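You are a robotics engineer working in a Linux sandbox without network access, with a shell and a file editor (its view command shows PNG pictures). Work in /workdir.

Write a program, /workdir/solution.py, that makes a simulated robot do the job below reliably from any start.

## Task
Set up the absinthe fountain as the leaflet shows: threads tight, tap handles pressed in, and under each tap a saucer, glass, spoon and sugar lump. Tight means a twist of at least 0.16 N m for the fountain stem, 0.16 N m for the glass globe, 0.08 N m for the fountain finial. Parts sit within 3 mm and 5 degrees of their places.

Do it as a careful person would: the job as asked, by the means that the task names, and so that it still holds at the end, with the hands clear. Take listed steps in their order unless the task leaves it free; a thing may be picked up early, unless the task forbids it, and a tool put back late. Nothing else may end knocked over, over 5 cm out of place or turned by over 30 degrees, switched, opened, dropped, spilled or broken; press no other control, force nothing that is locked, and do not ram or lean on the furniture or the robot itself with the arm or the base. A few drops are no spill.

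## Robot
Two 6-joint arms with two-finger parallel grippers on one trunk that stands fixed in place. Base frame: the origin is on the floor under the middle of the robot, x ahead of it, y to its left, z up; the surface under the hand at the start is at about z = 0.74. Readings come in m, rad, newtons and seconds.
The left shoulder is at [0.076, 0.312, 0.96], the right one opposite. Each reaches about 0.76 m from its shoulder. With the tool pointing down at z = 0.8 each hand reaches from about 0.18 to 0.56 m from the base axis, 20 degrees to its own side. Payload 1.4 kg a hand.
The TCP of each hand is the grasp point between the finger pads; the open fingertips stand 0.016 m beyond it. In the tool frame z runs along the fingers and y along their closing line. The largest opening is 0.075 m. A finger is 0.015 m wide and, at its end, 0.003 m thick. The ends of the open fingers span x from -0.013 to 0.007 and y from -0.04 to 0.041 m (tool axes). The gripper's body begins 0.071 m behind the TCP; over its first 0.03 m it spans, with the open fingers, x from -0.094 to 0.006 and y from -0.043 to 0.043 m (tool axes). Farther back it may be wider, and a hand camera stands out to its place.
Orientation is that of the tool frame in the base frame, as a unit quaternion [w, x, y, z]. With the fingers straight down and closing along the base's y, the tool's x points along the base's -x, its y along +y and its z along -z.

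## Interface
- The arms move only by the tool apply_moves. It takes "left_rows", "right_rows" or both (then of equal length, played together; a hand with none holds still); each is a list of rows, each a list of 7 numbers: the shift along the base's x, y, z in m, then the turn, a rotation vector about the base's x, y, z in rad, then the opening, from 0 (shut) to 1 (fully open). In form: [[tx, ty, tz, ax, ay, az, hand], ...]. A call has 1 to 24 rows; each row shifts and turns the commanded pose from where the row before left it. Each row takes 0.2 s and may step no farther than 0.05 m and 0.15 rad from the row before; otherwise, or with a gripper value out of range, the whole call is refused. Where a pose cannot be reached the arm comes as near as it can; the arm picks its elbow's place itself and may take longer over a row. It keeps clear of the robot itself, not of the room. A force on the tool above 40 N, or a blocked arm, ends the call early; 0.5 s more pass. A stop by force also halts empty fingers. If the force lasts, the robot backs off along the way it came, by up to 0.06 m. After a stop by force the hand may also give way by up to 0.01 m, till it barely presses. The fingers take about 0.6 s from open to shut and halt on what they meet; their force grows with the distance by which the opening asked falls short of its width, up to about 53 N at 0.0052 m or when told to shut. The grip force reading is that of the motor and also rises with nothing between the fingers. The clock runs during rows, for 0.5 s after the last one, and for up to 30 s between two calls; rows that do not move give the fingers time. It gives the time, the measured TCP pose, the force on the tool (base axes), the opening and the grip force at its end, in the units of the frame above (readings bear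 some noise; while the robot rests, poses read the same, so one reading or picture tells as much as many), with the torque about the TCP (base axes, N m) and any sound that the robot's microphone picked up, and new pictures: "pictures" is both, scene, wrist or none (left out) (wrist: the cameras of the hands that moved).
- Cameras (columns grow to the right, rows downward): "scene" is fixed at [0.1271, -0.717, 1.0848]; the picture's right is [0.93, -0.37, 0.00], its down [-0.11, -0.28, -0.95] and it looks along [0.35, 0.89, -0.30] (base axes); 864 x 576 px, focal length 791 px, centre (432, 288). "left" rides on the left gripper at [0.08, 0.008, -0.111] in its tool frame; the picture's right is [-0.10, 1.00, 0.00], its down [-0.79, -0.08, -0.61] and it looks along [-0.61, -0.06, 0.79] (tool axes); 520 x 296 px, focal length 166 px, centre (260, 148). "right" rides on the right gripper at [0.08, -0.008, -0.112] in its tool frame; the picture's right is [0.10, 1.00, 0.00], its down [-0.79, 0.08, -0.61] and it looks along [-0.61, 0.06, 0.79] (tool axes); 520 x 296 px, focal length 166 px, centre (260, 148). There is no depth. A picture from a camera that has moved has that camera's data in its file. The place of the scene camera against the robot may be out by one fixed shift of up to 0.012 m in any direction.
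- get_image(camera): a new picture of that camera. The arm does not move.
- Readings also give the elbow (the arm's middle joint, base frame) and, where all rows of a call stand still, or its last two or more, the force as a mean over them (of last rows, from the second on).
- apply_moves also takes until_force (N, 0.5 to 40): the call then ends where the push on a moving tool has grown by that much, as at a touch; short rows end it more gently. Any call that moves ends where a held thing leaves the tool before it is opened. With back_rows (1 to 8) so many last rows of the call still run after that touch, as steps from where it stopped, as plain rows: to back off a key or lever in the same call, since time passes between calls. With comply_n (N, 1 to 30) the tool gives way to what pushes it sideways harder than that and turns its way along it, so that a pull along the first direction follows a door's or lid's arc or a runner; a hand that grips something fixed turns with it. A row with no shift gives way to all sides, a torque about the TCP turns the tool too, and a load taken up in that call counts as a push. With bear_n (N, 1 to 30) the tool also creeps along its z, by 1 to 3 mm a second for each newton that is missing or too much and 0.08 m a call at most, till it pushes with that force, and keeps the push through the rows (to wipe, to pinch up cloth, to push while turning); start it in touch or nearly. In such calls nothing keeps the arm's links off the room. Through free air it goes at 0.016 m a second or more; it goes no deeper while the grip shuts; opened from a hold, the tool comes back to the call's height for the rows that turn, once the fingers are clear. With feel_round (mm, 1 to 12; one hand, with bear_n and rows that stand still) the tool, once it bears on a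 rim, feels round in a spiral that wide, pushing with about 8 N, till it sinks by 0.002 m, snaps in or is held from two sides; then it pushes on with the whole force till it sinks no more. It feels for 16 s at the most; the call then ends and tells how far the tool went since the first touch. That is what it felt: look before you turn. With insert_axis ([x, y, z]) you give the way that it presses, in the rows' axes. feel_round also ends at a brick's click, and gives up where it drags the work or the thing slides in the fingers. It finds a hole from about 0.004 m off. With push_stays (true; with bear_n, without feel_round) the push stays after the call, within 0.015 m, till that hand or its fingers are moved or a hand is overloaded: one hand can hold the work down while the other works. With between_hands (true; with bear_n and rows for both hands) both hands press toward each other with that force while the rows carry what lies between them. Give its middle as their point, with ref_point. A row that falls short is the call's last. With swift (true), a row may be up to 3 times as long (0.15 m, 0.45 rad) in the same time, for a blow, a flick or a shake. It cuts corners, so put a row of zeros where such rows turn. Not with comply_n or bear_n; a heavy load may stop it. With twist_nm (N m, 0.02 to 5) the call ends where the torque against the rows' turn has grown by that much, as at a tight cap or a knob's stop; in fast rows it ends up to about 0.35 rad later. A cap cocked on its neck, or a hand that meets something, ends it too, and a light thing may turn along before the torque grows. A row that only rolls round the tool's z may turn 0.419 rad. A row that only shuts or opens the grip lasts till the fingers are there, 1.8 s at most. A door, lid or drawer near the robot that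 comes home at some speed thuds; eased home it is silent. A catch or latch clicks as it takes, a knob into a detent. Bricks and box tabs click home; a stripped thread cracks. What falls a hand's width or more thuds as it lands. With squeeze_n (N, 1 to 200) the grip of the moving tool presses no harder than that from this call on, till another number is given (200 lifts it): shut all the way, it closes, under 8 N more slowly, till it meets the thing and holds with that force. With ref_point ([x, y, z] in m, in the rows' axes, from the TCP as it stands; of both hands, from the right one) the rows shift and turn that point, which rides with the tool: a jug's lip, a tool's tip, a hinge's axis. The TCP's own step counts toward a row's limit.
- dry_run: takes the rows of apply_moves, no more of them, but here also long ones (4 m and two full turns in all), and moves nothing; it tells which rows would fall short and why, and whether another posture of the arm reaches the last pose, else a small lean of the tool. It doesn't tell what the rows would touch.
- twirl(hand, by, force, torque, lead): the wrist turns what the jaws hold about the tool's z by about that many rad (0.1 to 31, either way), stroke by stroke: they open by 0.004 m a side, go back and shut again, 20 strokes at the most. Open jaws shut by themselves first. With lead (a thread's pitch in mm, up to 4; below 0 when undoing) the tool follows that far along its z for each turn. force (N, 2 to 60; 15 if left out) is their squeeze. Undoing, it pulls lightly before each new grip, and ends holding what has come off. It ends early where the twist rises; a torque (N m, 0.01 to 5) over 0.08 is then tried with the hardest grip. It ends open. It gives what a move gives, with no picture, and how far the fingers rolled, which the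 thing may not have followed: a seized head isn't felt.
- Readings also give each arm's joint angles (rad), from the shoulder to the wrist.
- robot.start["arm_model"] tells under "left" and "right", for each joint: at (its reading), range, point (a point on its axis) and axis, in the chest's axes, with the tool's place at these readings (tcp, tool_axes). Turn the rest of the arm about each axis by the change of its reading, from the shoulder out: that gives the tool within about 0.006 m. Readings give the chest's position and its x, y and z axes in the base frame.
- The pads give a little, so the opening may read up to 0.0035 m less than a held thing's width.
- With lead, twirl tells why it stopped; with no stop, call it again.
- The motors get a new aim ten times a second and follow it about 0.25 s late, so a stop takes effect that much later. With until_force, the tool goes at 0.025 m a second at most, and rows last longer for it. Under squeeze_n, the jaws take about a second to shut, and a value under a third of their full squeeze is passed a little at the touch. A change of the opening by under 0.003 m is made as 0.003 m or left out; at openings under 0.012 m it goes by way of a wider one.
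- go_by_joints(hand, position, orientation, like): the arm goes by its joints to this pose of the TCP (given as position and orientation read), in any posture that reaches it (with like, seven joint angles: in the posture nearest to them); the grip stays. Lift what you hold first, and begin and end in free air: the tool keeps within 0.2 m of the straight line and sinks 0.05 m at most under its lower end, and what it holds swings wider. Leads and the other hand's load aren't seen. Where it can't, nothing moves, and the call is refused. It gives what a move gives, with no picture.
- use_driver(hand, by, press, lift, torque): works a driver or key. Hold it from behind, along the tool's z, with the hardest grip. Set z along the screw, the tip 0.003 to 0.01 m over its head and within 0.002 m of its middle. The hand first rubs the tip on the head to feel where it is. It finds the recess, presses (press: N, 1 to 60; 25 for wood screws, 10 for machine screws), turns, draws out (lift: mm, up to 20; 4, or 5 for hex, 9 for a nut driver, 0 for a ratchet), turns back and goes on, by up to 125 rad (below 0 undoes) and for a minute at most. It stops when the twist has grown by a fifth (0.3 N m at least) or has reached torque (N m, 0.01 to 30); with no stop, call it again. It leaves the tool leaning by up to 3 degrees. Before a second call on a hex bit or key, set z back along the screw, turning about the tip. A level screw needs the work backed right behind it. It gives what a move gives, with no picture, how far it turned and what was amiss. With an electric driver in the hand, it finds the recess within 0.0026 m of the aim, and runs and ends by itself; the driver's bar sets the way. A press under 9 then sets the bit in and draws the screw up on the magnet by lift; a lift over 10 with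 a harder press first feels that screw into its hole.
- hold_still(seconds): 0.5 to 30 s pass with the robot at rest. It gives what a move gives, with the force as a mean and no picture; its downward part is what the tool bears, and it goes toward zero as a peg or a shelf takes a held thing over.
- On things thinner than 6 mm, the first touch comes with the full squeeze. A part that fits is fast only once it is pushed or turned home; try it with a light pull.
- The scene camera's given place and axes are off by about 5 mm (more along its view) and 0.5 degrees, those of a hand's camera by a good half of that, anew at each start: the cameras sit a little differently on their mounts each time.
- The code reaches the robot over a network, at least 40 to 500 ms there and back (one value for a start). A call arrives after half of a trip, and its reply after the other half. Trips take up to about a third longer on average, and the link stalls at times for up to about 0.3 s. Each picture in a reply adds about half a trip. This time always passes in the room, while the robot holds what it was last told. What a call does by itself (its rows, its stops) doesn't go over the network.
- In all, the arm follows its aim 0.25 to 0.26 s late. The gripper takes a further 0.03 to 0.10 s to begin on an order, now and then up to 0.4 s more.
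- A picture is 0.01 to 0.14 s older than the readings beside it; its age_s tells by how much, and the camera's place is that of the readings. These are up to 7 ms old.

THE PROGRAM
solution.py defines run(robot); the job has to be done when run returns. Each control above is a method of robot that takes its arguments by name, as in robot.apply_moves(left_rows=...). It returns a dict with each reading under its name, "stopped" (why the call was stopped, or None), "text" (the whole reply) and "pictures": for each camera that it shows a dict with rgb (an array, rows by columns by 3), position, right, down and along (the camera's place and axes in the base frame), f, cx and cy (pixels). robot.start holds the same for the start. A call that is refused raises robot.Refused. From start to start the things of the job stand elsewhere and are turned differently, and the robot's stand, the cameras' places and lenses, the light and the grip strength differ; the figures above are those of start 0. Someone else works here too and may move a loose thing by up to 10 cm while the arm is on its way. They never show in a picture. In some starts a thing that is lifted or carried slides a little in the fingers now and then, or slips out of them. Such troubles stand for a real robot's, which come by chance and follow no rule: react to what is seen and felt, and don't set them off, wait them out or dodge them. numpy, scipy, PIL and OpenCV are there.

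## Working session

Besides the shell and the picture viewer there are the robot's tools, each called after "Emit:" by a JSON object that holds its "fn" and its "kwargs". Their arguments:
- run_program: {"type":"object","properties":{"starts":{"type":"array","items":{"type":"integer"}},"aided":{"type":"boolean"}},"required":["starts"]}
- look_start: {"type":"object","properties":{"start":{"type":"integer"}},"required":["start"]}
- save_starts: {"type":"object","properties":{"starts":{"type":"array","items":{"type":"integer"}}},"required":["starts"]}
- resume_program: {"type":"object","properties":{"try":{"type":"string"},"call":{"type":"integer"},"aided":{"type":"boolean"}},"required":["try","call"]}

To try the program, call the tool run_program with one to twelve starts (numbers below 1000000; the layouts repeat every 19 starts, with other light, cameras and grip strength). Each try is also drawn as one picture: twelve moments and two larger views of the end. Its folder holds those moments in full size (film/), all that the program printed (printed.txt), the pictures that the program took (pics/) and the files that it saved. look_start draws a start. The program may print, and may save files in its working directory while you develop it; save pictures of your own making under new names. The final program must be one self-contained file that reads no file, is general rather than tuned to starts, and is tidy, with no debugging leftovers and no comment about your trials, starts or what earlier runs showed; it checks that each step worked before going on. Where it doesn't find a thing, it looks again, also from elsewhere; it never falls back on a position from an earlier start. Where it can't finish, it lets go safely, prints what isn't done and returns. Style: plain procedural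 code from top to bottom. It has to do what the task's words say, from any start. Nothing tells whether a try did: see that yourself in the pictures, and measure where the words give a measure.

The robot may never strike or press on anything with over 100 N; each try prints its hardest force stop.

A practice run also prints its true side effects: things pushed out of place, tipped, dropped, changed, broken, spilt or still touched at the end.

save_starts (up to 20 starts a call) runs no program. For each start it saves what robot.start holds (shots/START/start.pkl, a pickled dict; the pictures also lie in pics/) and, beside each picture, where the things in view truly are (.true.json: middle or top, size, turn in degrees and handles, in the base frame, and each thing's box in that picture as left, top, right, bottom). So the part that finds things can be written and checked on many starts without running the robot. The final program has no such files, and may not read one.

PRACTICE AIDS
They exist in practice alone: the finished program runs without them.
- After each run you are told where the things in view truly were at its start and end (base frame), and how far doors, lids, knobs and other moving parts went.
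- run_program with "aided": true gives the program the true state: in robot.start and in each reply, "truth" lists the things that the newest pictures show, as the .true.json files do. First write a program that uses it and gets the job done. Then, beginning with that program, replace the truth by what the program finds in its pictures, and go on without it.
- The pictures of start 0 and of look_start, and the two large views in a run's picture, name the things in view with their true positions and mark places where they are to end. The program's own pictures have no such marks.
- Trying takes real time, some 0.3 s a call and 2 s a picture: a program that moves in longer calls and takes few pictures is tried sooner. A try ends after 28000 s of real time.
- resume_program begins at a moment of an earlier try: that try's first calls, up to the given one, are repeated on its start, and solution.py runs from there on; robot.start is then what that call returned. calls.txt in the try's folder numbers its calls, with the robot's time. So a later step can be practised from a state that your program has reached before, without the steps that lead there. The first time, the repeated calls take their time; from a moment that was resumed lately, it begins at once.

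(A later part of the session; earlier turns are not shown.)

```bash
cd /workdir; cat src/arm.py src/calib.py
```

```text
STIFFNESS = np.array([80.0, 80.0, 80.0, 10.0, 10.0, 10.0])
STICTION = np.array([2.5, 3.5, 3.5, 3.5, 3.0, 2.5]) * 1e-3
LINK_MASSES = [(1, 1.47, (0, 0, 0.132)), (2, 0.98, (0.12, 0, 0.054)), (3, 0.47, (0.06, 0, 0)),
               (4, 0.4, (0, 0, 0)), (5, 0.7, (-0.035, 0, -0.09))]
MAX_GAP = 0.075
MAX_LAG = 0.075
MAX_BRIEF_LAG = 0.183

S = Bag(robot=None, now=None, table=None, aim={}, gap={}, sag={}, held={}, offset={}, flex={}, mount={}, things={}, fields={}, grips={},
        adrift=set(), doubted=set(), failures=[])


class Trouble(Exception):
    """A step did not go as planned and has to be tried again."""


class Impasse(Exception):
    """A step cannot be done."""


MISHAPS = (Trouble, ValueError, LookupError, ArithmeticError)


def jacobian(hand, q, point=None):
    """Turn (first three rows) and shift of a point riding on the tool, for each joint."""
    frames, s = links(hand, q), SIDE[hand]
    point = frames[5][..., :3, 3] if point is None else point
    axes = np.stack([k * f[..., :3, i] for f, i, k in zip(frames, (2, 1, 1, 1, 2, 2), (-s, 1, 1, 1, s, -s))], -2)
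    origins = np.stack([frames[k][..., :3, 3] for k in (0, 1, 2, 3, 4, 4)], -2)
    return np.swapaxes(np.concatenate([axes, np.cross(axes, point[..., None, :] - origins)], -1), -1, -2)


def own_torque(hand, q):
    frames, torque = links(hand, q), np.zeros(np.shape(q))
    for k, mass, centre in LINK_MASSES:
        torque[..., :k + 1] -= 9.81 * mass * jacobian(hand, q, carry(frames[k], np.array(centre, float)))[..., 5, :k + 1]
    return torque


def weight_torque(hand, q, form, places):
    return -9.81 * form.mass * jacobian(hand, q, carry(places, form.weight_at))[..., 5, :]


def load_torque(hand, q):
    held = S.held[hand]
    return weight_torque(hand, q, held.shape, fk(hand, q) @ held.in_hand) if held else np.zeros(np.shape(q))


def told_joints(hand, q, torque):
    """The joint command at which the true angles are q, under outside torques."""
    return q - S.offset[hand] - S.flex[hand] * (own_torque(hand, q - S.offset[hand]) + torque) - torque / STIFFNESS


def read_joints(hand):
    q = np.array(S.now[hand + "_joint angles"])[JOINTS]
    J = jacobian(hand, q)[3:]
    return q + J.T @ np.linalg.solve(J @ J.T + 0.05 * np.eye(3), S.now[hand + "_position"] - fk(hand, q)[:3, 3])


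def borne_torque(hand):
    """The torques that bend an arm now: its own weight, and what holds the joints off their command."""
    q = read_joints(hand)
    return own_torque(hand, q) + STIFFNESS * (q - aimed(hand))


def joints(hand):
    return read_joints(hand) + S.offset[hand] + S.flex[hand] * borne_torque(hand)


def tool(hand):
    return fk(hand, joints(hand))


def gap(hand):
    return S.now[hand + "_finger_gap"]


def call(name, **arguments):
    try:
        S.now = getattr(S.robot, name)(**arguments)
    except S.robot.Refused as refusal:
        raise Trouble(f"the robot refused a call ({refusal})")


def motor_aim(hand, q, push=0.0, point=None):
    """The joint command that holds the true joint angles q against the load, and pushes down at a point."""
    return told_joints(hand, q, load_torque(hand, q) + push * jacobian(hand, q, point)[..., 5, :]) + S.sag[hand]


def most_push(hand, q, push, point, lag=MAX_LAG):
    """As much of a downward push as an arm can give before it is so far off its command that it counts as blocked."""
    pushes, q = push * np.linspace(0, 1, 21), np.atleast_2d(q)
    lags = norm(fk(hand, motor_aim(hand, q, pushes[:, None, None], point))[..., :3, 3] - fk(hand, q)[:, :3, 3], axis=-1).max(1)
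    return pushes[(lags < lag) | (lags == lags.min())][-1]


def rows_to(hand, aims, gaps):
    """Rows that lead to joint commands, rounded as the robot rounds them, and the commanded pose after them."""
    T, rows = S.aim[hand], []
    for goal, opening in zip(fk(hand, np.clip(aims, Q_LOW + 0.02, Q_HIGH - 0.02)), np.broadcast_to(gaps, len(aims))):
        shift, turn = np.round([goal[:3, 3] - T[:3, 3], rotvec(goal[:3, :3] @ T[:3, :3].T)], 4)
        rows.append([*shift, *turn, np.clip(opening / MAX_GAP, 0, 1)])
        T = pose(rot(turn) @ T[:3, :3], T[:3, 3] + shift)
    return np.array(rows).tolist(), T


def let_go(thing):
    thing.pose, thing.since = tool(thing.hand) @ thing.in_hand, S.now["clock"]
    S.held[thing.hand] = thing.hand = None


def lose(thing, why):
    """Gives a thing up for lost; if it was held, the fingers open and draw back from whatever may still stand between them."""
    thing.lost, hand = True, thing.hand
    if hand:
        let_go(thing)
        get_clear(hand, thing.grip.opening + 0.01)
        thing.pose = shifted(thing.pose, -carry(inv(S.table) @ thing.pose, thing.shape.skin)[:, 2].min() * up())
    raise Trouble(f"the {thing.name} {why}")


def send(hand, aims, gaps=None, **options):
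    """Plays a list of joint commands, one for each row; tells why it stopped early, if it did."""
    gaps = S.gap[hand] if gaps is None else np.asarray(gaps, float)
    rows, T = rows_to(hand, np.atleast_2d(aims), gaps)
    call("apply_moves", **{hand + "_rows": rows}, pictures="none", **options)
    S.aim[hand], S.gap[hand] = T, float(np.ravel(gaps)[-1])
    stopped, held = S.now["stopped"] or "fell short" * ("short" in S.now["text"]), S.held[hand]
    if stopped:
        q, hanging = read_joints(hand), np.clip(-S.now[hand + "_force"][2] / (9.81 * held.shape.mass), 0, 1) if held else 0
        S.aim[hand], S.sag[hand] = fk(hand, q - hanging * load_torque(hand, q) / STIFFNESS), np.zeros(6)
        S.adrift.add(hand)
    if held and ("left the tool" in stopped or gap(hand) < min(0.4 * held.grip.width, 0.004)):
        lose(held, "slipped out of the fingers")
    return stopped


def find_aim(hand):
    """A stop resets an arm's command; in free air that command can be told from where the arm hangs."""
    if hand in S.adrift:
        q = read_joints(hand)
        S.aim[hand] = fk(hand, q - load_torque(hand, q) / STIFFNESS)
        S.adrift.remove(hand)


def held_back(hand, point):
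    """How far a point on the tool is kept from where the command and the load would put it."""
    q = read_joints(hand)
    return jacobian(hand, q, carry(fk(hand, q), point))[3:] @ (aimed(hand) + load_torque(hand, q) / STIFFNESS - q)


def aimed(hand):
    return ik(hand, S.aim[hand])[0]


def follow(hand, path, speed=1.0, push=0.0, point=None):
    """Moves through true joint angles, easing in and out; speed 1 is about 0.17 m a second."""
    path = np.concatenate([aimed(hand)[None], motor_aim(hand, np.atleast_2d(path), push and most_push(hand, path, push, point), point)])
    fine = np.concatenate([np.linspace(a, b, 12, endpoint=False) for a, b in zip(path, path[1:])] + [path[-1:]])
    T = fk(hand, fine)
    turn = np.linalg.norm(rotvec(T[1:, :3, :3] @ np.swapaxes(T[:-1, :3, :3], 1, 2)), axis=1)
    cost = np.maximum(np.linalg.norm(np.diff(T[:, :3, 3], axis=0), axis=1) / 0.034, turn / 0.135)
    far = np.r_[0, np.cumsum(np.maximum(cost, np.abs(np.diff(fine, axis=0)).max(1) / 0.16) + 1e-9)] / speed
    legs = int(np.ceil(far[-1] / 21))
    for leg in range(legs):
        count = int(np.ceil(far[-1] / legs)) + 2
        pace = np.minimum(1, np.minimum(np.arange(1, count + 1), np.arange(count, 0, -1)) / 2.5)
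        at = (leg + np.cumsum(pace) / pace.sum()) * far[-1] / legs
        aims = np.stack([np.interp(at, far, fine[:, j]) for j in range(6)], 1)
        step = np.diff(np.r_[aimed(hand)[None], aims], axis=0)
        stopped = send(hand, aims + STICTION * np.tanh(np.cumsum(step[::-1], 0)[::-1] / 0.004) * (speed < 0.6))
        if stopped:
            return stopped
    return None


def nudge(hand, goal, point, step):
    """Adds a step to the joint command, and with it what a point that rides on the tool still lacks of its place at the goal."""
    q = joints(hand)
    here = carry(fk(hand, q), point)
    J = jacobian(hand, q, here)[3:]
    lack = carry(fk(hand, goal), point) - here - J @ step
    step = step + np.r_[np.linalg.solve(J[:, :3].T @ J[:, :3] + 0.002 * np.eye(3), 0.9 * J[:, :3].T @ lack), 0, 0, 0]
    send(hand, [aimed(hand) + step * min(1, 0.04 / (np.abs(step).max() + 1e-9))] * 2)


def settle(hand, goal, point=np.zeros(3), tolerance=0.0008, tries=7):
    """Brings a point that rides on the tool precisely to where it is at the goal's true joint angles; gives up if something is in the way."""
    for turn in range(tries):
        q = joints(hand)
        miss, step = carry(fk(hand, goal), point) - carry(fk(hand, q), point), np.r_[0, 0, 0, (goal - q)[1:4].sum(), (goal - q)[4:]]
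        step *= np.abs(step) > 0.012
        if norm(miss) < tolerance * (1 + turn / 10) and np.abs(step).max() < 0.025:
            break
        if held_back(hand, point) @ unit(miss) > 0.011:
            log("  settle blocked", miss * 1000, held_back(hand, point) * 1000, felt(hand))  # dev
            follow(hand, q, 0.25)
            return False
        nudge(hand, goal, point, step)
    S.sag[hand] = S.sag[hand] + aimed(hand) - motor_aim(hand, goal)
    return True
CAMERA_AXES = [[-0.0976, 0.9952, 0.0], [-0.7868, -0.0772, -0.6123], [-0.6094, -0.0598, 0.7906]]
CAMERA_PLACE = (0.080, 0.0079, -0.1115)
USUAL_FLEX = rad([0.0, 0.042, 0.025, 0.32, 0.62, 0.35])


def nominal_mount(hand):
    s = SIDE[hand]
    u, _, vt = np.linalg.svd(np.array(CAMERA_AXES).T * [[s, 1, 1], [1, s, s], [s, 1, 1]])
    return pose(u @ vt, np.multiply(CAMERA_PLACE, (1, s, 1)))


def snap(hand):
    """A new picture of a hand's camera, with all that is needed to place it."""
    picture = S.robot.get_image(camera=hand)["pictures"][hand]
    view = Bag(hand=hand, rgb=np.asarray(picture["rgb"], np.uint8), f=picture["f"], read=read_joints(hand), gap=gap(hand),
               centre=np.array([picture["cx"], picture["cy"]]) - 0.5, torque=borne_torque(hand),
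               time=S.now["clock"], gaps={h: gap(h) for h in HANDS}, facing=read_joints(other(hand)),
               facing_torque=borne_torque(other(hand)))
    place_view(view)
    prepare(view)
    return view


def place_view(view, play=0.0):
    view.q = view.read + S.offset[view.hand] + S.flex[view.hand] * view.torque + play
    view.tool = fk(view.hand, view.q)
    view.pose = view.tool @ S.mount[view.hand]
    partner = other(view.hand)
    q = view.facing + S.offset[partner] + S.flex[partner] * view.facing_torque
    view.tools = {view.hand: view.tool, partner: fk(partner, q)}
    view.arm = np.c_[arm_balls(partner, q, 0), RADII][np.r_[:ARM_COUNT, -7:0]]


def project(view, points):
    """Pixels and depths of points in the base frame."""
    local = (points - view.pose[:3, 3]) @ view.pose[:3, :3]
    return local[..., :2] / np.maximum(local[..., 2:], 1e-3) * view.f + view.centre, local[..., 2]


def camera_rays(view, pixels):
    return unit(np.concatenate([(pixels - view.centre) / view.f, np.ones(np.shape(pixels)[:-1] + (1,))], -1))


def describe(view):
    grey = (255 * (cv2.cvtColor(view.rgb, cv2.COLOR_RGB2GRAY) / 255) ** 0.7).astype(np.uint8)
    sift = cv2.SIFT_create(900, contrastThreshold=0.015, enable_precise_upscale=True)
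    spots, looks = sift.detectAndCompute(grey, cv2.erode(1 - view.mask, np.ones((9, 9))))
    view.spots = camera_rays(view, np.array([k.pt for k in spots]))
    view.sizes = np.array([k.size for k in spots])
    view.looks = np.sqrt(looks / looks.sum(1, keepdims=True))


def match_views(views):
    """Pairs of like spots, as rows of view, spot, view, spot."""
    pairs = []
    for i, a in enumerate(views):
        for j, b in enumerate(views[:i]):
            likeness = a.looks @ b.looks.T
            best = likeness.argmax(1)
            top = np.partition(likeness, -2, 1)[:, -2:]
            ia = np.nonzero((1 - top[:, 1] < 0.62 * (1 - top[:, 0])) & (likeness.argmax(0)[best] == np.arange(len(best))))[0]
            pairs.append(np.c_[np.full(len(ia), i), ia, np.full(len(ia), j), best[ia]])
    return np.concatenate(pairs)


def ray_miss(a, b, base):
    return (np.cross(a, b) * base).sum(1) / np.sqrt((np.cross(base, a) ** 2 + np.cross(base, b) ** 2).sum(1) + 1e-7)


def calibrate(views, pairs, mount_terms=None):
    """Finds joint offsets, joint flex and camera mounts that make the rays of matched spots meet."""
    count = len(views)
    first = np.cumsum([0] + [len(v.spots) for v in views])
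    spots, sizes = np.concatenate([v.spots for v in views]), np.concatenate([v.sizes for v in views])
    ia, ib = first[pairs[:, 0]] + pairs[:, 1], first[pairs[:, 2]] + pairs[:, 3]
    uses = np.bincount(np.r_[ia, ib])
    noise = (0.25 + 0.035 * (sizes[ia] + sizes[ib])) / views[0].f * np.sqrt(spots[ia, 2] * spots[ib, 2])
    spread = np.r_[np.tile(np.r_[rad([2.0, 0.3, 0.3, 3, 3, 3]), 0.2 * USUAL_FLEX + 1e-6, [rad(0.3)] * 3, 0.003, 0.003, 0.005], 2),
                   np.tile(rad([0.04, 0.04, 0.05, 0.08, 0.08, 0.08]), count)]
    x = np.zeros(len(spread))
    for k, hand in enumerate(HANDS):
        change = inv(nominal_mount(hand)) @ S.mount[hand]
        x[18 * k:18 * k + 18] = np.r_[S.offset[hand], S.flex[hand] - USUAL_FLEX, rotvec(change[:3, :3]), change[:3, 3]]
    for tolerance in [40, 30, 20, 15, 10, 7, 5, 4, 3, 2, 2, 2, 2, 2, 0]:
        for k, hand in enumerate(HANDS):
            own = x[18 * k:18 * k + 18]
            S.offset[hand], S.flex[hand] = own[:6].copy(), USUAL_FLEX + own[6:12]
            S.mount[hand] = nominal_mount(hand) @ pose(rot(own[12:15]), own[15:])
        chain = np.zeros((count, 6, len(x)))
        for i, v in enumerate(views):
            place_view(v, x[36 + 6 * i:42 + 6 * i])
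            J, k = jacobian(v.hand, v.q, v.pose[:3, 3]), 18 * HANDS.index(v.hand)
            chain[i, :, k:k + 18] = np.c_[J, J * v.torque, np.kron(np.eye(2), v.pose[:3, :3])]
            chain[i, :, 36 + 6 * i:42 + 6 * i] = J
        poses = np.array([v.pose for v in views])
        a = np.einsum("nij,nj->ni", poses[pairs[:, 0], :3, :3], spots[ia])
        b = np.einsum("nij,nj->ni", poses[pairs[:, 2], :3, :3], spots[ib])
        base = poses[pairs[:, 0], :3, 3] - poses[pairs[:, 2], :3, 3]
        miss = ray_miss(a, b, base)
        if tolerance == 0:
            break
        shifts = np.stack([ray_miss(a, b, base + 1e-6 * e) - miss for e in np.eye(3)], 1) * 1e6
        turns_a = np.stack([ray_miss(a + 1e-6 * np.cross(e, a), b, base) - miss for e in np.eye(3)], 1) * 1e6
        turns_b = -turns_a - np.cross(base, shifts)
        weight = 1 / (1 + (miss / noise / tolerance) ** 2) / noise / np.sqrt((uses[ia] + uses[ib]) / 2) / max(1, tolerance / 6)
        columns = np.c_[6 * pairs[:, :1] + np.arange(6), 6 * pairs[:, 2:3] + np.arange(6)]
        J = sparse.csr_matrix(((np.c_[turns_a, shifts, turns_b, -shifts] * weight[:, None]).ravel(), columns.ravel(),
                               12 * np.arange(len(miss) + 1)), shape=(len(miss), 6 * count))
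        chain = chain.reshape(6 * count, -1)
        H = chain.T @ (J.T @ J).toarray() @ chain + np.diag(spread ** -2.0)
        g = chain.T @ (J.T @ (miss * weight)) + x / spread ** 2
        for k, hand in enumerate(HANDS):
            if mount_terms:
                span = slice(18 * k + 12, 18 * k + 18)
                information, measured = mount_terms[hand]
                H[span, span] += information
                g[span] += information @ (x[span] - measured)
        x -= np.linalg.solve(H, g)
    S.calibration = Bag(x=x, doubt=np.linalg.inv(H)[:36, :36])
    return np.abs(miss) < 2.5 * noise
```

```bash
cd /workdir; cat src/sight.py src/plan.py
```

```text
THIRDS = np.full(3, 1 / 3, np.float32)
SWELLING = (1.2, 0.45)


def ramp(x, low, high):
    return np.clip((x - low) / (high - low), 0, 1)


def lookup(image, pixels):
    pixels = np.float32(pixels)
    return cv2.remap(image, pixels[..., 0], pixels[..., 1], cv2.INTER_LINEAR, borderMode=cv2.BORDER_REPLICATE)


def tints(view, rgb):
    """Warmth and yellow-green of colours, whatever their brightness and the camera's cast."""
    red, green, blue = (rgb[..., k] * view.balance[k] for k in range(3))
    total = red + green + blue + 30
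    return (red - blue) / total, (green - (red + blue) / 2) / total, total / 3 - 10


def likeness(view, rgb, material):
    """How well colours suit a material, from 0 to 1."""
    warm, green, light = tints(view, rgb)
    if material == GOLD:
        return np.maximum(ramp(warm, 0.08, 0.2) * ramp(green, -0.002, 0.025), ramp(light, 190, 220) * ramp(green, 0.008, 0.025))
    if material == WOOD:
        return ramp(warm, 0.07, 0.14) * ramp(green, 0.025, 0.005) * ramp(green, -0.1, -0.06)
    if material == RED:
        return ramp(green, -0.06, -0.12) * ramp(warm, 0.08, 0.18)
    if material == BLUE:
        return ramp(warm, -0.08, -0.18)
    if material == BLACK:
        return ramp(light, 0.8 * view.level, 0.5 * view.level)
    return ramp(light, 1.2 * view.level, 1.8 * view.level) * ramp(np.abs(warm), 0.14, 0.08)


def prepare(view):
    """Measures a picture's colour cast, the brightness of its greys and its grain."""
    rgb = np.float32(view.rgb[::3, ::3]).reshape(-1, 3)
    light = rgb.mean(1)
    grey = rgb[(np.ptp(rgb, axis=1) < 0.35 * light) & (light > 25) & (light < 235)]
    ratio = np.median(grey / grey.mean(1, keepdims=True), 0) if len(grey) > 100 else np.ones(3)
    view.mask, view.balance = hand_mask(view), np.float32(1 / ratio)
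    view.level = float(np.clip(np.percentile(light, 45), 45, 110))
    view.grain = float(np.median(np.abs(np.diff(np.float32(view.rgb[::4, :, 1]), 2, axis=1)))) / 1.65 + 0.5


def place_in(view, thing):
    return thing.pose if thing.hand is None else view.tools[thing.hand] @ thing.in_hand


def behind_hand(view, points):
    return lookup(view.mask, project(view, np.atleast_2d(points))[0][None])[0] > 0


def screens_before(view, centre, size, skip=()):
    """The pieces of the hands and the known things that may hide something round a point."""
    way = view.pose[:3, 3] - centre
    items = [(t.shape, place_in(view, t), 0.0006) for t in S.things.values() if t.name not in skip and t.since <= view.time and not t.absent]
    items += [(form, view.tools[hand] @ place, -0.0008) for hand in HANDS for form, place in hand_parts(view.gaps[hand])]
    screens = [screen for item in items for screen in opaque(*item)]
    frames, boxes = np.array([frame for _, frame, _ in screens]), np.array([piece.box for piece, _, _ in screens])
    share = np.linspace(0, 0.95, 20)[:, None]
    line = carry(inv(frames), centre + share * way)
    away = norm(np.maximum(np.maximum(boxes[:, :1] - line, line - boxes[:, 1:]), 0), axis=-1)
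    return [screen for screen, near in zip(screens, (away < (1 - share.T) * size + norm(way) / 40).any(1)) if near]


def behind_arm(view, points):
    balls, rays = view.arm[:, :3] - view.pose[:3, 3], points - view.pose[:3, 3]
    along, length = balls @ rays.T, rays ** 2 @ np.ones(3)
    nearest = np.clip(along / length, 0, 1)
    return (nearest * (nearest * length - 2 * along) < (view.arm[:, 3] ** 2 - balls ** 2 @ np.ones(3))[:, None]).any(0)


def in_picture(view, pixels, depth, border=3):
    return (depth > 0.02) & (np.abs(pixels[..., 0] - view.centre[0]) < view.centre[0] - border) & (
        np.abs(pixels[..., 1] - view.centre[1]) < view.centre[1] - border)


def edges_in(view, form, place, screens=(), most=200):
    """The edges of a shape that a picture should show."""
    points, normals, materials, outline = contour(form, place, view.pose[:3, 3])
    pixels, depth = project(view, points)
    kept = np.nonzero(in_picture(view, pixels, depth))[0]
    spacing = 1.6
    kept = kept[thinned(pixels[kept], spacing)]
    if len(kept) > 1.5 * most:
        kept = kept[thinned(pixels[kept], spacing * len(kept) / most / 1.2)]
    kept = kept[~blocked(opaque(form, place) + list(screens), points[kept], view.pose[:3, 3]) & ~behind_arm(view, points[kept])]
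    across = unit((normals[kept] @ view.pose[:3, :3])[:, :2])
    return Bag(points=points[kept], normals=normals[kept], pixels=pixels[kept], depth=depth[kept], across=across,
               materials=materials[kept], outline=outline[kept])


def edge_profiles(view, edges, reach):
    """How strongly the picture shows each edge at offsets across it, in half pixels from -reach to reach."""
    offsets = np.arange(-2 * reach - 3, 2 * reach + 4) / 2
    line = edges.pixels[:, None] + offsets[:, None] * edges.across[:, None]
    along = edges.across[:, None, ::-1] * (0.9, -0.9)
    image = view.rgb
    left, middle, right = (np.float32(lookup(image, line + k * along)) for k in (-1, 0, 1))
    colours = (left + middle + right) / 3
    step = colours[:, 4:-2] - colours[:, 2:-4]
    change = np.sqrt(np.maximum(3 * step ** 2 @ THIRDS - 2 * (step @ THIRDS) ** 2, 0))
    sideways = np.sqrt((right - left)[:, 3:-3] ** 2 @ THIRDS) / 1.8
    floor = view.grain + 0.045 * (colours[:, 3:-3] @ THIRDS + 20)
    strength = change ** 2 / (change ** 2 + floor ** 2 + 2 * sideways ** 2)
    cue = np.full(strength.shape, 0.3)
    for material in (GOLD, WOOD, RED, BLUE, WHITE):
        rows = (edges.materials == material) & edges.outline
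        if rows.any():
            like = likeness(view, colours[rows], material)
            cue[rows] = np.clip(like[:, :-6] - like[:, 6:], 0.3 if material == WHITE else -0.4, 1)
    return strength * (0.45 + 0.55 * cue), change


def glass_profiles(edges, rows, strength, scale):
    """Glass shows as a band of many edges that stops at its outline; tells how clearly it stops at each offset, along a stretch of outline."""
    spread, inward, outward = np.hypot(0.002 * scale * np.array([0.7, 0.3, 1.8]), (0.8, 0, 2))
    smooth = ndimage.gaussian_filter1d(strength[rows], spread, mode="nearest")
    inner, outer = (ndimage.shift(smooth, (0, shift), order=1, mode="nearest") for shift in (inward, -outward))
    points, across = edges.points[rows], edges.across[rows]
    near = np.exp(-0.5 * (norm(points - points[:, None], axis=2) / 0.015) ** 2) * np.maximum(across @ across.T, 0) ** 4
    return 3.6 * np.maximum(near @ (inner - 1.2 * outer) / (near.sum(1, keepdims=True) + 1), 0)


def peaks_of(strength, change):
    """Keeps the strengths only where the change is at its steepest, and tells the offsets of those places."""
    before, here, after = change[:, :-2], change[:, 1:-1], change[:, 2:]
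    shift = np.clip((after - before) / np.maximum(2 * (2 * here - before - after), 1e-6), -0.5, 0.5)
    offsets = (np.arange(here.shape[1]) - (here.shape[1] - 1) / 2 + shift) / 2
    return strength[:, 1:-1] * ((here >= before) & (here > after)) * np.sqrt(np.sqrt(here / (here.max(1, keepdims=True) + 1e-6))), offsets


def edge_slopes(view, edges, place):
    """Pixels that each edge moves across itself for a turn about, and a shift along, the shape's own axes."""
    R = view.pose[:3, :3]
    pull = np.c_[edges.across, -((edges.pixels - view.centre) / view.f * edges.across).sum(1)] @ R.T * (view.f / edges.depth)[:, None]
    return np.c_[np.cross(edges.points - place[:3, 3], pull) @ place[:3, :3], pull @ place[:3, :3]]


def guess(form, place, spread, skip=(), hand=None):
    """A shape's supposed place, in the base frame or a hand's tool frame; spread is its covariance in the shape's own axes."""
    return Bag(form=form, start=place, place=place, prior=np.linalg.inv(spread), skip=skip, hand=hand)


def edge_misses(view, form, place, screens, width, flaws=np.zeros(4)):
    """How far each edge lies from the likeliest edge of the picture near it, with its weight, and how well the picture bears it out.

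    The picture's flaws, in pixels, are a shift and a swelling of glass and of other outlines.
    """
    edges = edges_in(view, form, place, screens)
    if len(edges.points) < 8:
        return None
    scale = view.f / np.median(edges.depth)
    sigma = np.hypot(width * scale, 0.7)
    glassy = edges.materials == GLASS
    slopes = np.c_[edge_slopes(view, edges, place), edges.across, glassy, edges.outline & ~glassy]
    edges.pixels = edges.pixels + flaws[:2] + (slopes[:, -2:] @ flaws[2:])[:, None] * edges.across
    strength, change = edge_profiles(view, edges, int(min(2.2 * sigma + 2, 24) + 0.004 * scale * glassy.any()))
    if glassy.any():
        strength[glassy] = change[glassy] = glass_profiles(edges, glassy, strength, scale)
    strength, offsets = peaks_of(strength, change)
    weights = strength * np.exp(-0.5 * (offsets / sigma) ** 2)
    best = np.arange(len(weights)), weights.argmax(1)
    trust = np.where(glassy, 0.6 / max(3, glassy.sum() / 25), 1 / max(3, (~glassy).sum() / 25))
    weight = trust * weights[best] ** 2 / (weights.sum(1) + 0.05) / (0.3 + 0.15 * sigma + 0.0002 * scale) ** 2
    support = np.average((strength * np.exp(-0.5 * (offsets / np.hypot(0.8, 0.0005 * scale)) ** 2)).max(1), weights=1 - 0.7 * glassy)
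    return Bag(slopes=slopes, miss=offsets[best], weight=weight, support=support, scale=scale)


def fit(guesses, views, ranges=(0.004, 0.002, 0.001, 0.0005, 0.0003), shake=0.0006):
    """Fits the places of shapes to the edges in pictures, together with each picture's flaws; shake is how far (m) a picture may be shifted."""
    size, holders = 6 * len(guesses), [item.hand for item in guesses]
    flaws = np.zeros((len(views), 2 + 2 * len(guesses)))
    for item in guesses:
        item.frames = [np.eye(4) if item.hand is None else view.tools[item.hand] for view in views]
        item.screens = [screens_before(view, carry(frame @ item.start, item.form.centre), item.form.size + 0.01, item.skip)
                        for view, frame in zip(views, item.frames)]
    for width in ranges:
        H, g, answers = linalg.block_diag(*[item.prior for item in guesses]), [], []
        for item in guesses:
            moved = inv(item.start) @ item.place
            g = np.r_[g, -item.prior @ np.r_[rotvec(moved[:3, :3]), moved[:3, 3]]]
            item.each, item.counts = np.zeros((2, len(views)))
        for v, view in enumerate(views):
            rows, shaky = np.zeros((0, size + flaws.shape[1] + 1)), 0.15
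            for k, item in enumerate(guesses):
                own = np.r_[0, 1, 2 * k + 2, 2 * k + 3]
                seen = edge_misses(view, item.form, item.frames[v] @ item.place, item.screens[v], width, flaws[v, own])
                if seen:
                    new = np.zeros((len(seen.miss), rows.shape[1]))
                    new[:, np.r_[6 * k:6 * k + 6, size + own, -1]] = np.c_[seen.slopes, seen.miss] * np.sqrt(seen.weight)[:, None]
                    rows, item.each[v], item.counts[v] = np.r_[rows, new], seen.support, len(seen.miss)
                    shaky = shaky if view.hand in holders else np.hypot(0.3, shake * seen.scale)
            A, prior = rows.T @ rows, np.r_[shaky, shaky, np.tile(SWELLING, len(guesses))] ** -2
            answers.append(np.linalg.solve(A[size:-1, size:-1] + np.diag(prior), np.c_[A[size:-1, :size], A[size:-1, -1] - prior * flaws[v]]))
            H, g = H + A[:size, :size] - A[:size, size:-1] @ answers[-1][:, :-1], g + A[:size, -1] - A[:size, size:-1] @ answers[-1][:, -1]
        steps = np.linalg.solve(H, g)
        flaws += np.reshape([answer @ np.r_[-steps, 1] for answer in answers], flaws.shape)
        for item, step in zip(guesses, steps.reshape(-1, 6)):
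            item.place = item.place @ pose(rot(step[:3]), step[3:])
    for k, item in enumerate(guesses):
        weights = np.sqrt(np.minimum(item.counts, 100))
        item.spread, item.support = np.linalg.inv(H)[6 * k:6 * k + 6, 6 * k:6 * k + 6], float(item.each @ weights / (weights.sum() + 1e-9))
        item.times, item.flaws = np.array([view.time for view in views]), flaws
    return guesses[0]


def doubt(place, shift, lift, tilt, turn, up=EZ):
    """A covariance in a shape's own axes, from spreads (m, rad) across and about the upright."""
    axis = place[:3, :3].T @ up
    along = np.outer(axis, axis)
    result = np.zeros((6, 6))
    result[:3, :3] = turn ** 2 * along + tilt ** 2 * (np.eye(3) - along)
    result[3:, 3:] = lift ** 2 * along + shift ** 2 * (np.eye(3) - along)
    return result
FINGER_LAYERS = [(14.5, -9, 3), (10.5, -12, 4), (6, -16, 5), (0.5, -21, 6.5), (-6, -27, 8.5), (-14, -35, 11),
                 (-24, -44, 14), (-36, -58, 18), (-50, -90, 24), (-62, -94, 24)]
FINGER_BALLS = np.array([(x, thick / 2, z, thick / 2) for z, back, thick in FINGER_LAYERS
                         for x in np.linspace(6 - thick / 2, back + thick / 2, 5 if z > -45 else 7)]) / 1000
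PALM_BALLS = np.array([(x, y, -82, 17) for x in (-9, -32, -56, -79) for y in (-32, -11, 11, 32)]
                      + [(-44, 0, z, 35) for z in (-110, -135, -160)] + [(-82, 0, -105, 19)]
                      + [(x, 0, -120, 10) for x in (-4, 10, 24, 38, 52, 66)]) / 1000
ARM_BALLS = [(1, [(0, 0, z, 0.045) for z in (0.08, 0.14, 0.2)] + [(0, 0, UPPER, 0.058)]),
             (2, [(x, 0, FORE_Z, 0.043) for x in (0.05, 0.1, 0.15, 0.2)] + [(FORE_X, 0, FORE_Z, 0.047)]),
             (3, [(0.035, 0, 0.02, 0.044), (WRIST, 0, 0.058, 0.047), (WRIST, 0, 0.005, 0.046)])]
ARM_COUNT = sum(len(balls) for _, balls in ARM_BALLS)
HAND_RADII = np.r_[FINGER_BALLS[:, 3], FINGER_BALLS[:, 3], PALM_BALLS[:, 3], 0.023]
RADII = np.r_[[ball[3] for _, balls in ARM_BALLS for ball in balls], HAND_RADII]
JOINT_REACH = np.array([0.55, 0.6, 0.45, 0.28, 0.2, 0.13])


def hand_balls(hand, opening):
    """The middles of balls that fill the gripper and its camera, in the tool frame."""
    finger = FINGER_BALLS[:, :3] + np.multiply.outer(opening, EY / 2)[..., None, :]
    body = np.r_[PALM_BALLS[:, :3], [(0.088, 0.008 * SIDE[hand], -0.121)]]
    return np.concatenate([finger, finger * (1, -1, 1), np.broadcast_to(body, finger.shape[:-2] + body.shape)], -2)


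def arm_balls(hand, q, opening):
    frames = links(hand, q)
    return np.concatenate([carry(frames[k], np.array(b)[:, :3]) for k, b in ARM_BALLS] + [carry(frames[5], hand_balls(hand, opening))], -2)


def other(hand):
    return HANDS[hand == "left"]


def world_pose(thing):
    return thing.pose if thing.hand is None else tool(thing.hand) @ thing.in_hand


def room_for(points, radii, skip=(), cap=0.03):
    """Least distance from each row of balls to the things in the room."""
    flat, sizes = points.reshape(-1, 3), np.broadcast_to(radii, points.shape[:-1]).ravel()
    least = np.full(len(flat), cap)
    low, high = flat.T - sizes - cap, flat.T + sizes + cap
    lowest, highest = low.min(1), high.max(1)
    for name, thing in S.things.items():
        if name in skip or thing.absent:
            continue
        place = world_pose(thing) if S.held.get(thing.hand) is thing else thing.pose
        corners = carry(place, thing.shape.corners)
        a, b = corners.min(0), corners.max(0)
        if (a < highest).all() and (b > lowest).all():
            near = np.nonzero((low[2] < b[2]) & (high[1] > a[1]) & (low[1] < b[1]) & (high[0] > a[0]) & (low[0] < b[0]) & (high[2] > a[2]))[0]
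            local = (flat[near] - place[:3, 3]) @ place[:3, :3]
            least[near] = np.minimum(least[near], pieces_distance(thing.shape.pieces, local) - sizes[near])
    return least.reshape(points.shape[:-1]).min(-1)


def room_between(points, radii, others):
    """Least distance from each row of balls to the balls of the other arm."""
    flat = points.reshape(-1, 3)
    least = np.full(len(flat), np.inf)
    near = np.nonzero(((flat > others.min(0) - 0.15) & (flat < others.max(0) + 0.15)).all(1))[0]
    for some in np.array_split(near, len(near) // 8000 + 1):
        square = (flat[some] ** 2).sum(1) + (others ** 2).sum(1)[:, None] - 2 * others @ flat[some].T
        least[some] = (np.sqrt(np.maximum(square, 0)) - RADII[:, None]).min(0)
    return (least.reshape(points.shape[:-1]) - radii).min(-1)


def clearance(hand, q, opening=None, skip=(), load="skin", partner=True):
    """Room left round an arm and what it holds, for each row of true joint angles."""
    q, held = np.atleast_2d(q), S.held[hand]
    points = arm_balls(hand, q, max(S.gap[hand], gap(hand)) if opening is None else opening)
    skip = tuple(skip) + ((held.name,) if held else ())
    x, y, z = np.moveaxis(points[:, ARM_COUNT - 3:], -1, 0)
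    trunk = np.where(z < 0.87, 0.14, 0.09) + np.where(z < 0.87, 0.017, 0.035) * ramp(np.abs(y), 0.2, 0.12) * ramp(z, 1.25, 1.15)
    body = np.minimum(np.hypot(x - 0.06, y - 0.3 * SIDE[hand]) - 0.05, x - trunk)
    result = np.minimum(room_for(points, RADII, skip), (body - RADII[ARM_COUNT - 3:]).min(1))
    cargo = carry(fk(hand, q) @ held.in_hand, getattr(held.shape, load)) if held and load else None
    if cargo is not None:
        result = np.minimum(result, np.minimum(room_for(cargo, 0.0, skip), cargo[..., 0].min(1) - 0.14))
    if partner:
        others = arm_balls(other(hand), joints(other(hand)), gap(other(hand)))
        result = np.minimum(result, room_between(points, RADII, others))
        if cargo is not None:
            result = np.minimum(result, room_between(cargo[:, ::2], 0.002, others))
    return result


def within_limits(q):
    return np.minimum(q - Q_LOW, Q_HIGH - q).min(-1) - 0.03


def laden_room(hand, q, form, places):
    """The room that is left when a load makes the arm sag: an arm too far off its command counts as blocked."""
    told = told_joints(hand, q, weight_torque(hand, q, form, places))
    return np.minimum(within_limits(told), 12 * (MAX_LAG - norm(fk(hand, told)[..., :3, 3] - fk(hand, q)[..., :3, 3], axis=-1)))


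def solve(hand, T):
    """True joint angles for true tool poses, with the room that the limits leave (below 0: out of reach)."""
    q, inside = ik(hand, T)
    stretch = np.where(inside < np.minimum(q - Q_LOW, Q_HIGH - q).min(-1), inside, 1.0)
    room = np.minimum(within_limits(q - S.offset[hand]), np.minimum(stretch, q[..., 2] - 0.36))
    held = S.held[hand]
    return q, np.minimum(room, laden_room(hand, q, held.shape, T @ held.in_hand)) if held else room


def between(a, b, step=0.012):
    return np.linspace(a, b, int(np.abs(b - a) @ JOINT_REACH / step) + 2)


def detours(hand, nodes, start, goal, count=40):
    """Joint angles to try on a way round: some near the nodes of a search, some with the arm drawn in or up."""
    T = fk(hand, nodes[np.int32(len(nodes) * np.sqrt(rng.uniform(size=count)))])
    reach, sway, lift, back = rng.choice([0.0, 0.4, 1.0, 2.0], (4, count, 1))
    shifts = (0.012 + 0.025 * reach) * rng.normal(size=(count, 3)) + 0.035 * lift * EZ - 0.035 * back * T[:, :3, 2]
    near = pose(rot(0.13 * sway * rng.normal(size=(count, 3))) @ T[:, :3, :3], T[:, :3, 3] + shifts)
    q = start + np.clip(rng.uniform(-0.3, 1.3, (count, 1)), 0, 1) * (goal - start)
    q[:, 1:5] += rng.uniform(0.6, 1.1, (count, 1)) * (rng.uniform((-0.6, 0.7, 0.2, 1.1), (-0.1, 1.9, 1.4, 2.0), (count, 4)) - q[:, 1:5])
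    q, room = solve(hand, np.concatenate([near, fk(hand, q + 0.15 * sway * rng.normal(size=q.shape))]))
    return rng.permutation(q[room > 0])


def route(hand, goal, margin, skip, care):
    """A path of joint angles from where the arm is to the goal that keeps clear of everything known, or None.

    Two trees of clear moves are grown from its ends till they meet. Near an end that is tight, and with less care, less than the margin will do.
    """
    ends = np.array([joints(hand), goal])
    tips, tight = fk(hand, ends)[:, :3, 3], np.minimum(clearance(hand, ends, skip=skip, load="sparse") - 0.002, margin * care)

    def clear(q):
        away = norm(fk(hand, q)[:, None, :3, 3] - tips, axis=-1) + 0.05 * np.abs(q[:, None] - ends).max(-1)
        return clearance(hand, q, skip=skip, load="sparse") >= np.minimum((tight + 0.13 * care * away).min(1), margin * (1 + care) / 2)

    def farthest(pairs, step):
        lines = [between(a, b, step) for a, b in pairs]
        fine = np.split(clear(np.concatenate(lines)), np.cumsum([len(line) for line in lines])[:-1])
        return [line[max(np.argmin(np.r_[good, False]) - 1, 0)] for line, good in zip(lines, fine)]

    def free(a, b):
        return all((farthest([(a, b)], step)[0] == b).all() for step in (0.08, 0.012))

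    def grow(tree, targets):
        nearest = [min(tree, key=lambda path: np.abs(path[-1] - q) @ JOINT_REACH) for q in targets]
        paths = [path + [q] for path, q in zip(nearest, farthest([(path[-1], q) for path, q in zip(nearest, targets)], 0.013 + margin * care / 2))]
        tree += [path for path in paths if np.abs(path[-1] - path[-2]) @ JOINT_REACH > 0.02]
        return paths

    if free(*ends):
        return ends[1:]
    trees = [[[end]] for end in ends]
    for turn in range(int(12 / care)):
        targets = detours(hand, np.array([path[-1] for path in trees[turn % 2]]), *ends)[:24]
        targets = targets[clear(targets)][:6] if len(targets) else targets
        grown = grow(trees[turn % 2], targets) if len(targets) else []
        met = [a + b[-2::-1] for a, b in zip(grown, grown and grow(trees[1 - turn % 2], [a[-1] for a in grown])) if (a[-1] == b[-1]).all()]
        for path in sorted(met, key=lambda path: (np.abs(np.diff(path, axis=0)) @ JOINT_REACH).sum()):
            path = path[::-1] if turn % 2 else path
            for k in range(len(path) - 2, 0, -1):
                if free(path[k - 1], path[k + 1]):
                    del path[k]
            if clearance(hand, np.concatenate([between(a, b, 0.006) for a, b in zip(path, path[1:])]), skip=skip).min() > min(tight.min() - 0.002, 0.003):
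                return np.array(path[1:])
    return None


def plan_route(hand, goal, margin, skip=()):
    paths = (route(hand, goal, margin, skip, care) for care in (1, 0.5, 0.25, 0.15))
    return next((path for path in paths if path is not None), None)


def go(hand, path, speed=1.0):
    find_aim(hand)
    S.sag[hand] = np.zeros(6)
    stopped = follow(hand, path, speed)
    if stopped and norm(tool(hand)[:3, 3] - fk(hand, path[-1])[:3, 3]) > 0.02:
        raise Trouble(f"the {hand} arm was held up: {stopped}")


def travel(hand, goal, speed=1.0, margin=0.02, skip=()):
    """Moves by a clear route to true joint angles."""
    find_aim(hand)
    path = plan_route(hand, goal, margin, skip)
    if path is None:
        raise Trouble(f"no clear way for the {hand} arm")
    go(hand, path, speed)


def shifted(T, shifts):
    return pose(T[:3, :3], T[:3, 3] + shifts)


def way_out(hand, T, opening, loaded=False, skip=()):
    """The best short straight way by which the tool gets clear from a tight place, or what it holds gets to where it can rise.

    It gives the shifts along that way and a cost, or None.
    """
    back = -T[:3, 2]
    ways = [unit(back + k * up()) * length for k in (0, 0.5, 1.5, 50) for length in (0.03, 0.055)]
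    ways += [unit(back + k * T[:3, 0]) * 0.04 for k in (-0.7, 0.7)]
    if loaded:
        ways = ways[2:8] + [length * (axis_turn(2, a) @ unit((1, 0, rise))) for a in np.arange(18) * np.pi / 9
                            for rise, length in ((0.08, 0.07), (0.15, 0.13), (0.4, 0.1), (1, 0.06))]
    shifts = np.array(ways)[:, None] * np.array([0.06, 0.15, 0.3, 0.45, 0.6, 0.8, 1])[:, None] + loaded * 0.002 * up()
    first = clearance(hand, solve(hand, T)[0], opening, skip, partner=False)[0]
    q, reach = solve(hand, shifted(T, shifts))
    for some in np.split(np.arange(len(ways)), [6] if loaded else []):
        some = some[reach[some].min(1) > 0]
        some = some[clearance(hand, q[some, -1], opening, skip, partner=False) > 0.006] if len(some) else some
        if len(some) and loaded:
            cargo = carry(shifted(T, shifts[some, -1:] + np.outer((0.02, 0.04, 0.07), up())) @ S.held[hand].in_hand, S.held[hand].shape.skin[::2])
            some = some[room_for(cargo, 0.0, (*skip, S.held[hand].name)).min(1) > 0.004]
        if len(some):
            room = clearance(hand, q[some].reshape(-1, 6), opening, skip, partner=False).reshape(len(some), -1)
            cost = 60 * (0.02 - np.minimum(room[:, -1], 0.02)) + 100 * (0.008 - np.minimum(room, 0.008)).mean(1) + 3 * norm(shifts[some, -1], axis=1)
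            cost[room.min(1) < min(first - 0.001, 0.002)] = np.inf
            if cost.min() < (1.0 if loaded and some[0] < 6 else np.inf):
                return Bag(shifts=shifts[some[cost.argmin()]], cost=cost.min())
    return None


def add_thing(name, form, place):
    S.things[name] = Bag(name=name, kind=name.rstrip(" 12"), shape=form, pose=place, hand=None, in_hand=None, grip=None, since=0.0,
                         parent=None, seat=None, lost=False, absent=False, done=False, fast=False, sought=False, misses=0, faults=0,
                         home=None, onward=[], off=np.zeros(3), lead=np.zeros(3))
    return S.things[name]


def hand_mask(view):
    """Where the hand hides the room in its own camera's picture."""
    mask = np.zeros(view.rgb.shape[:2], np.uint8)
    pixels, depth = project(view, carry(view.tool, hand_balls(view.hand, view.gap)[:-7]))
    for (u, v), d, r in zip(pixels, depth, HAND_RADII):
        cv2.circle(mask, (int(u), int(v)), int((r + 0.002) / d * view.f * 1.1), 1, -1)
    return mask
```

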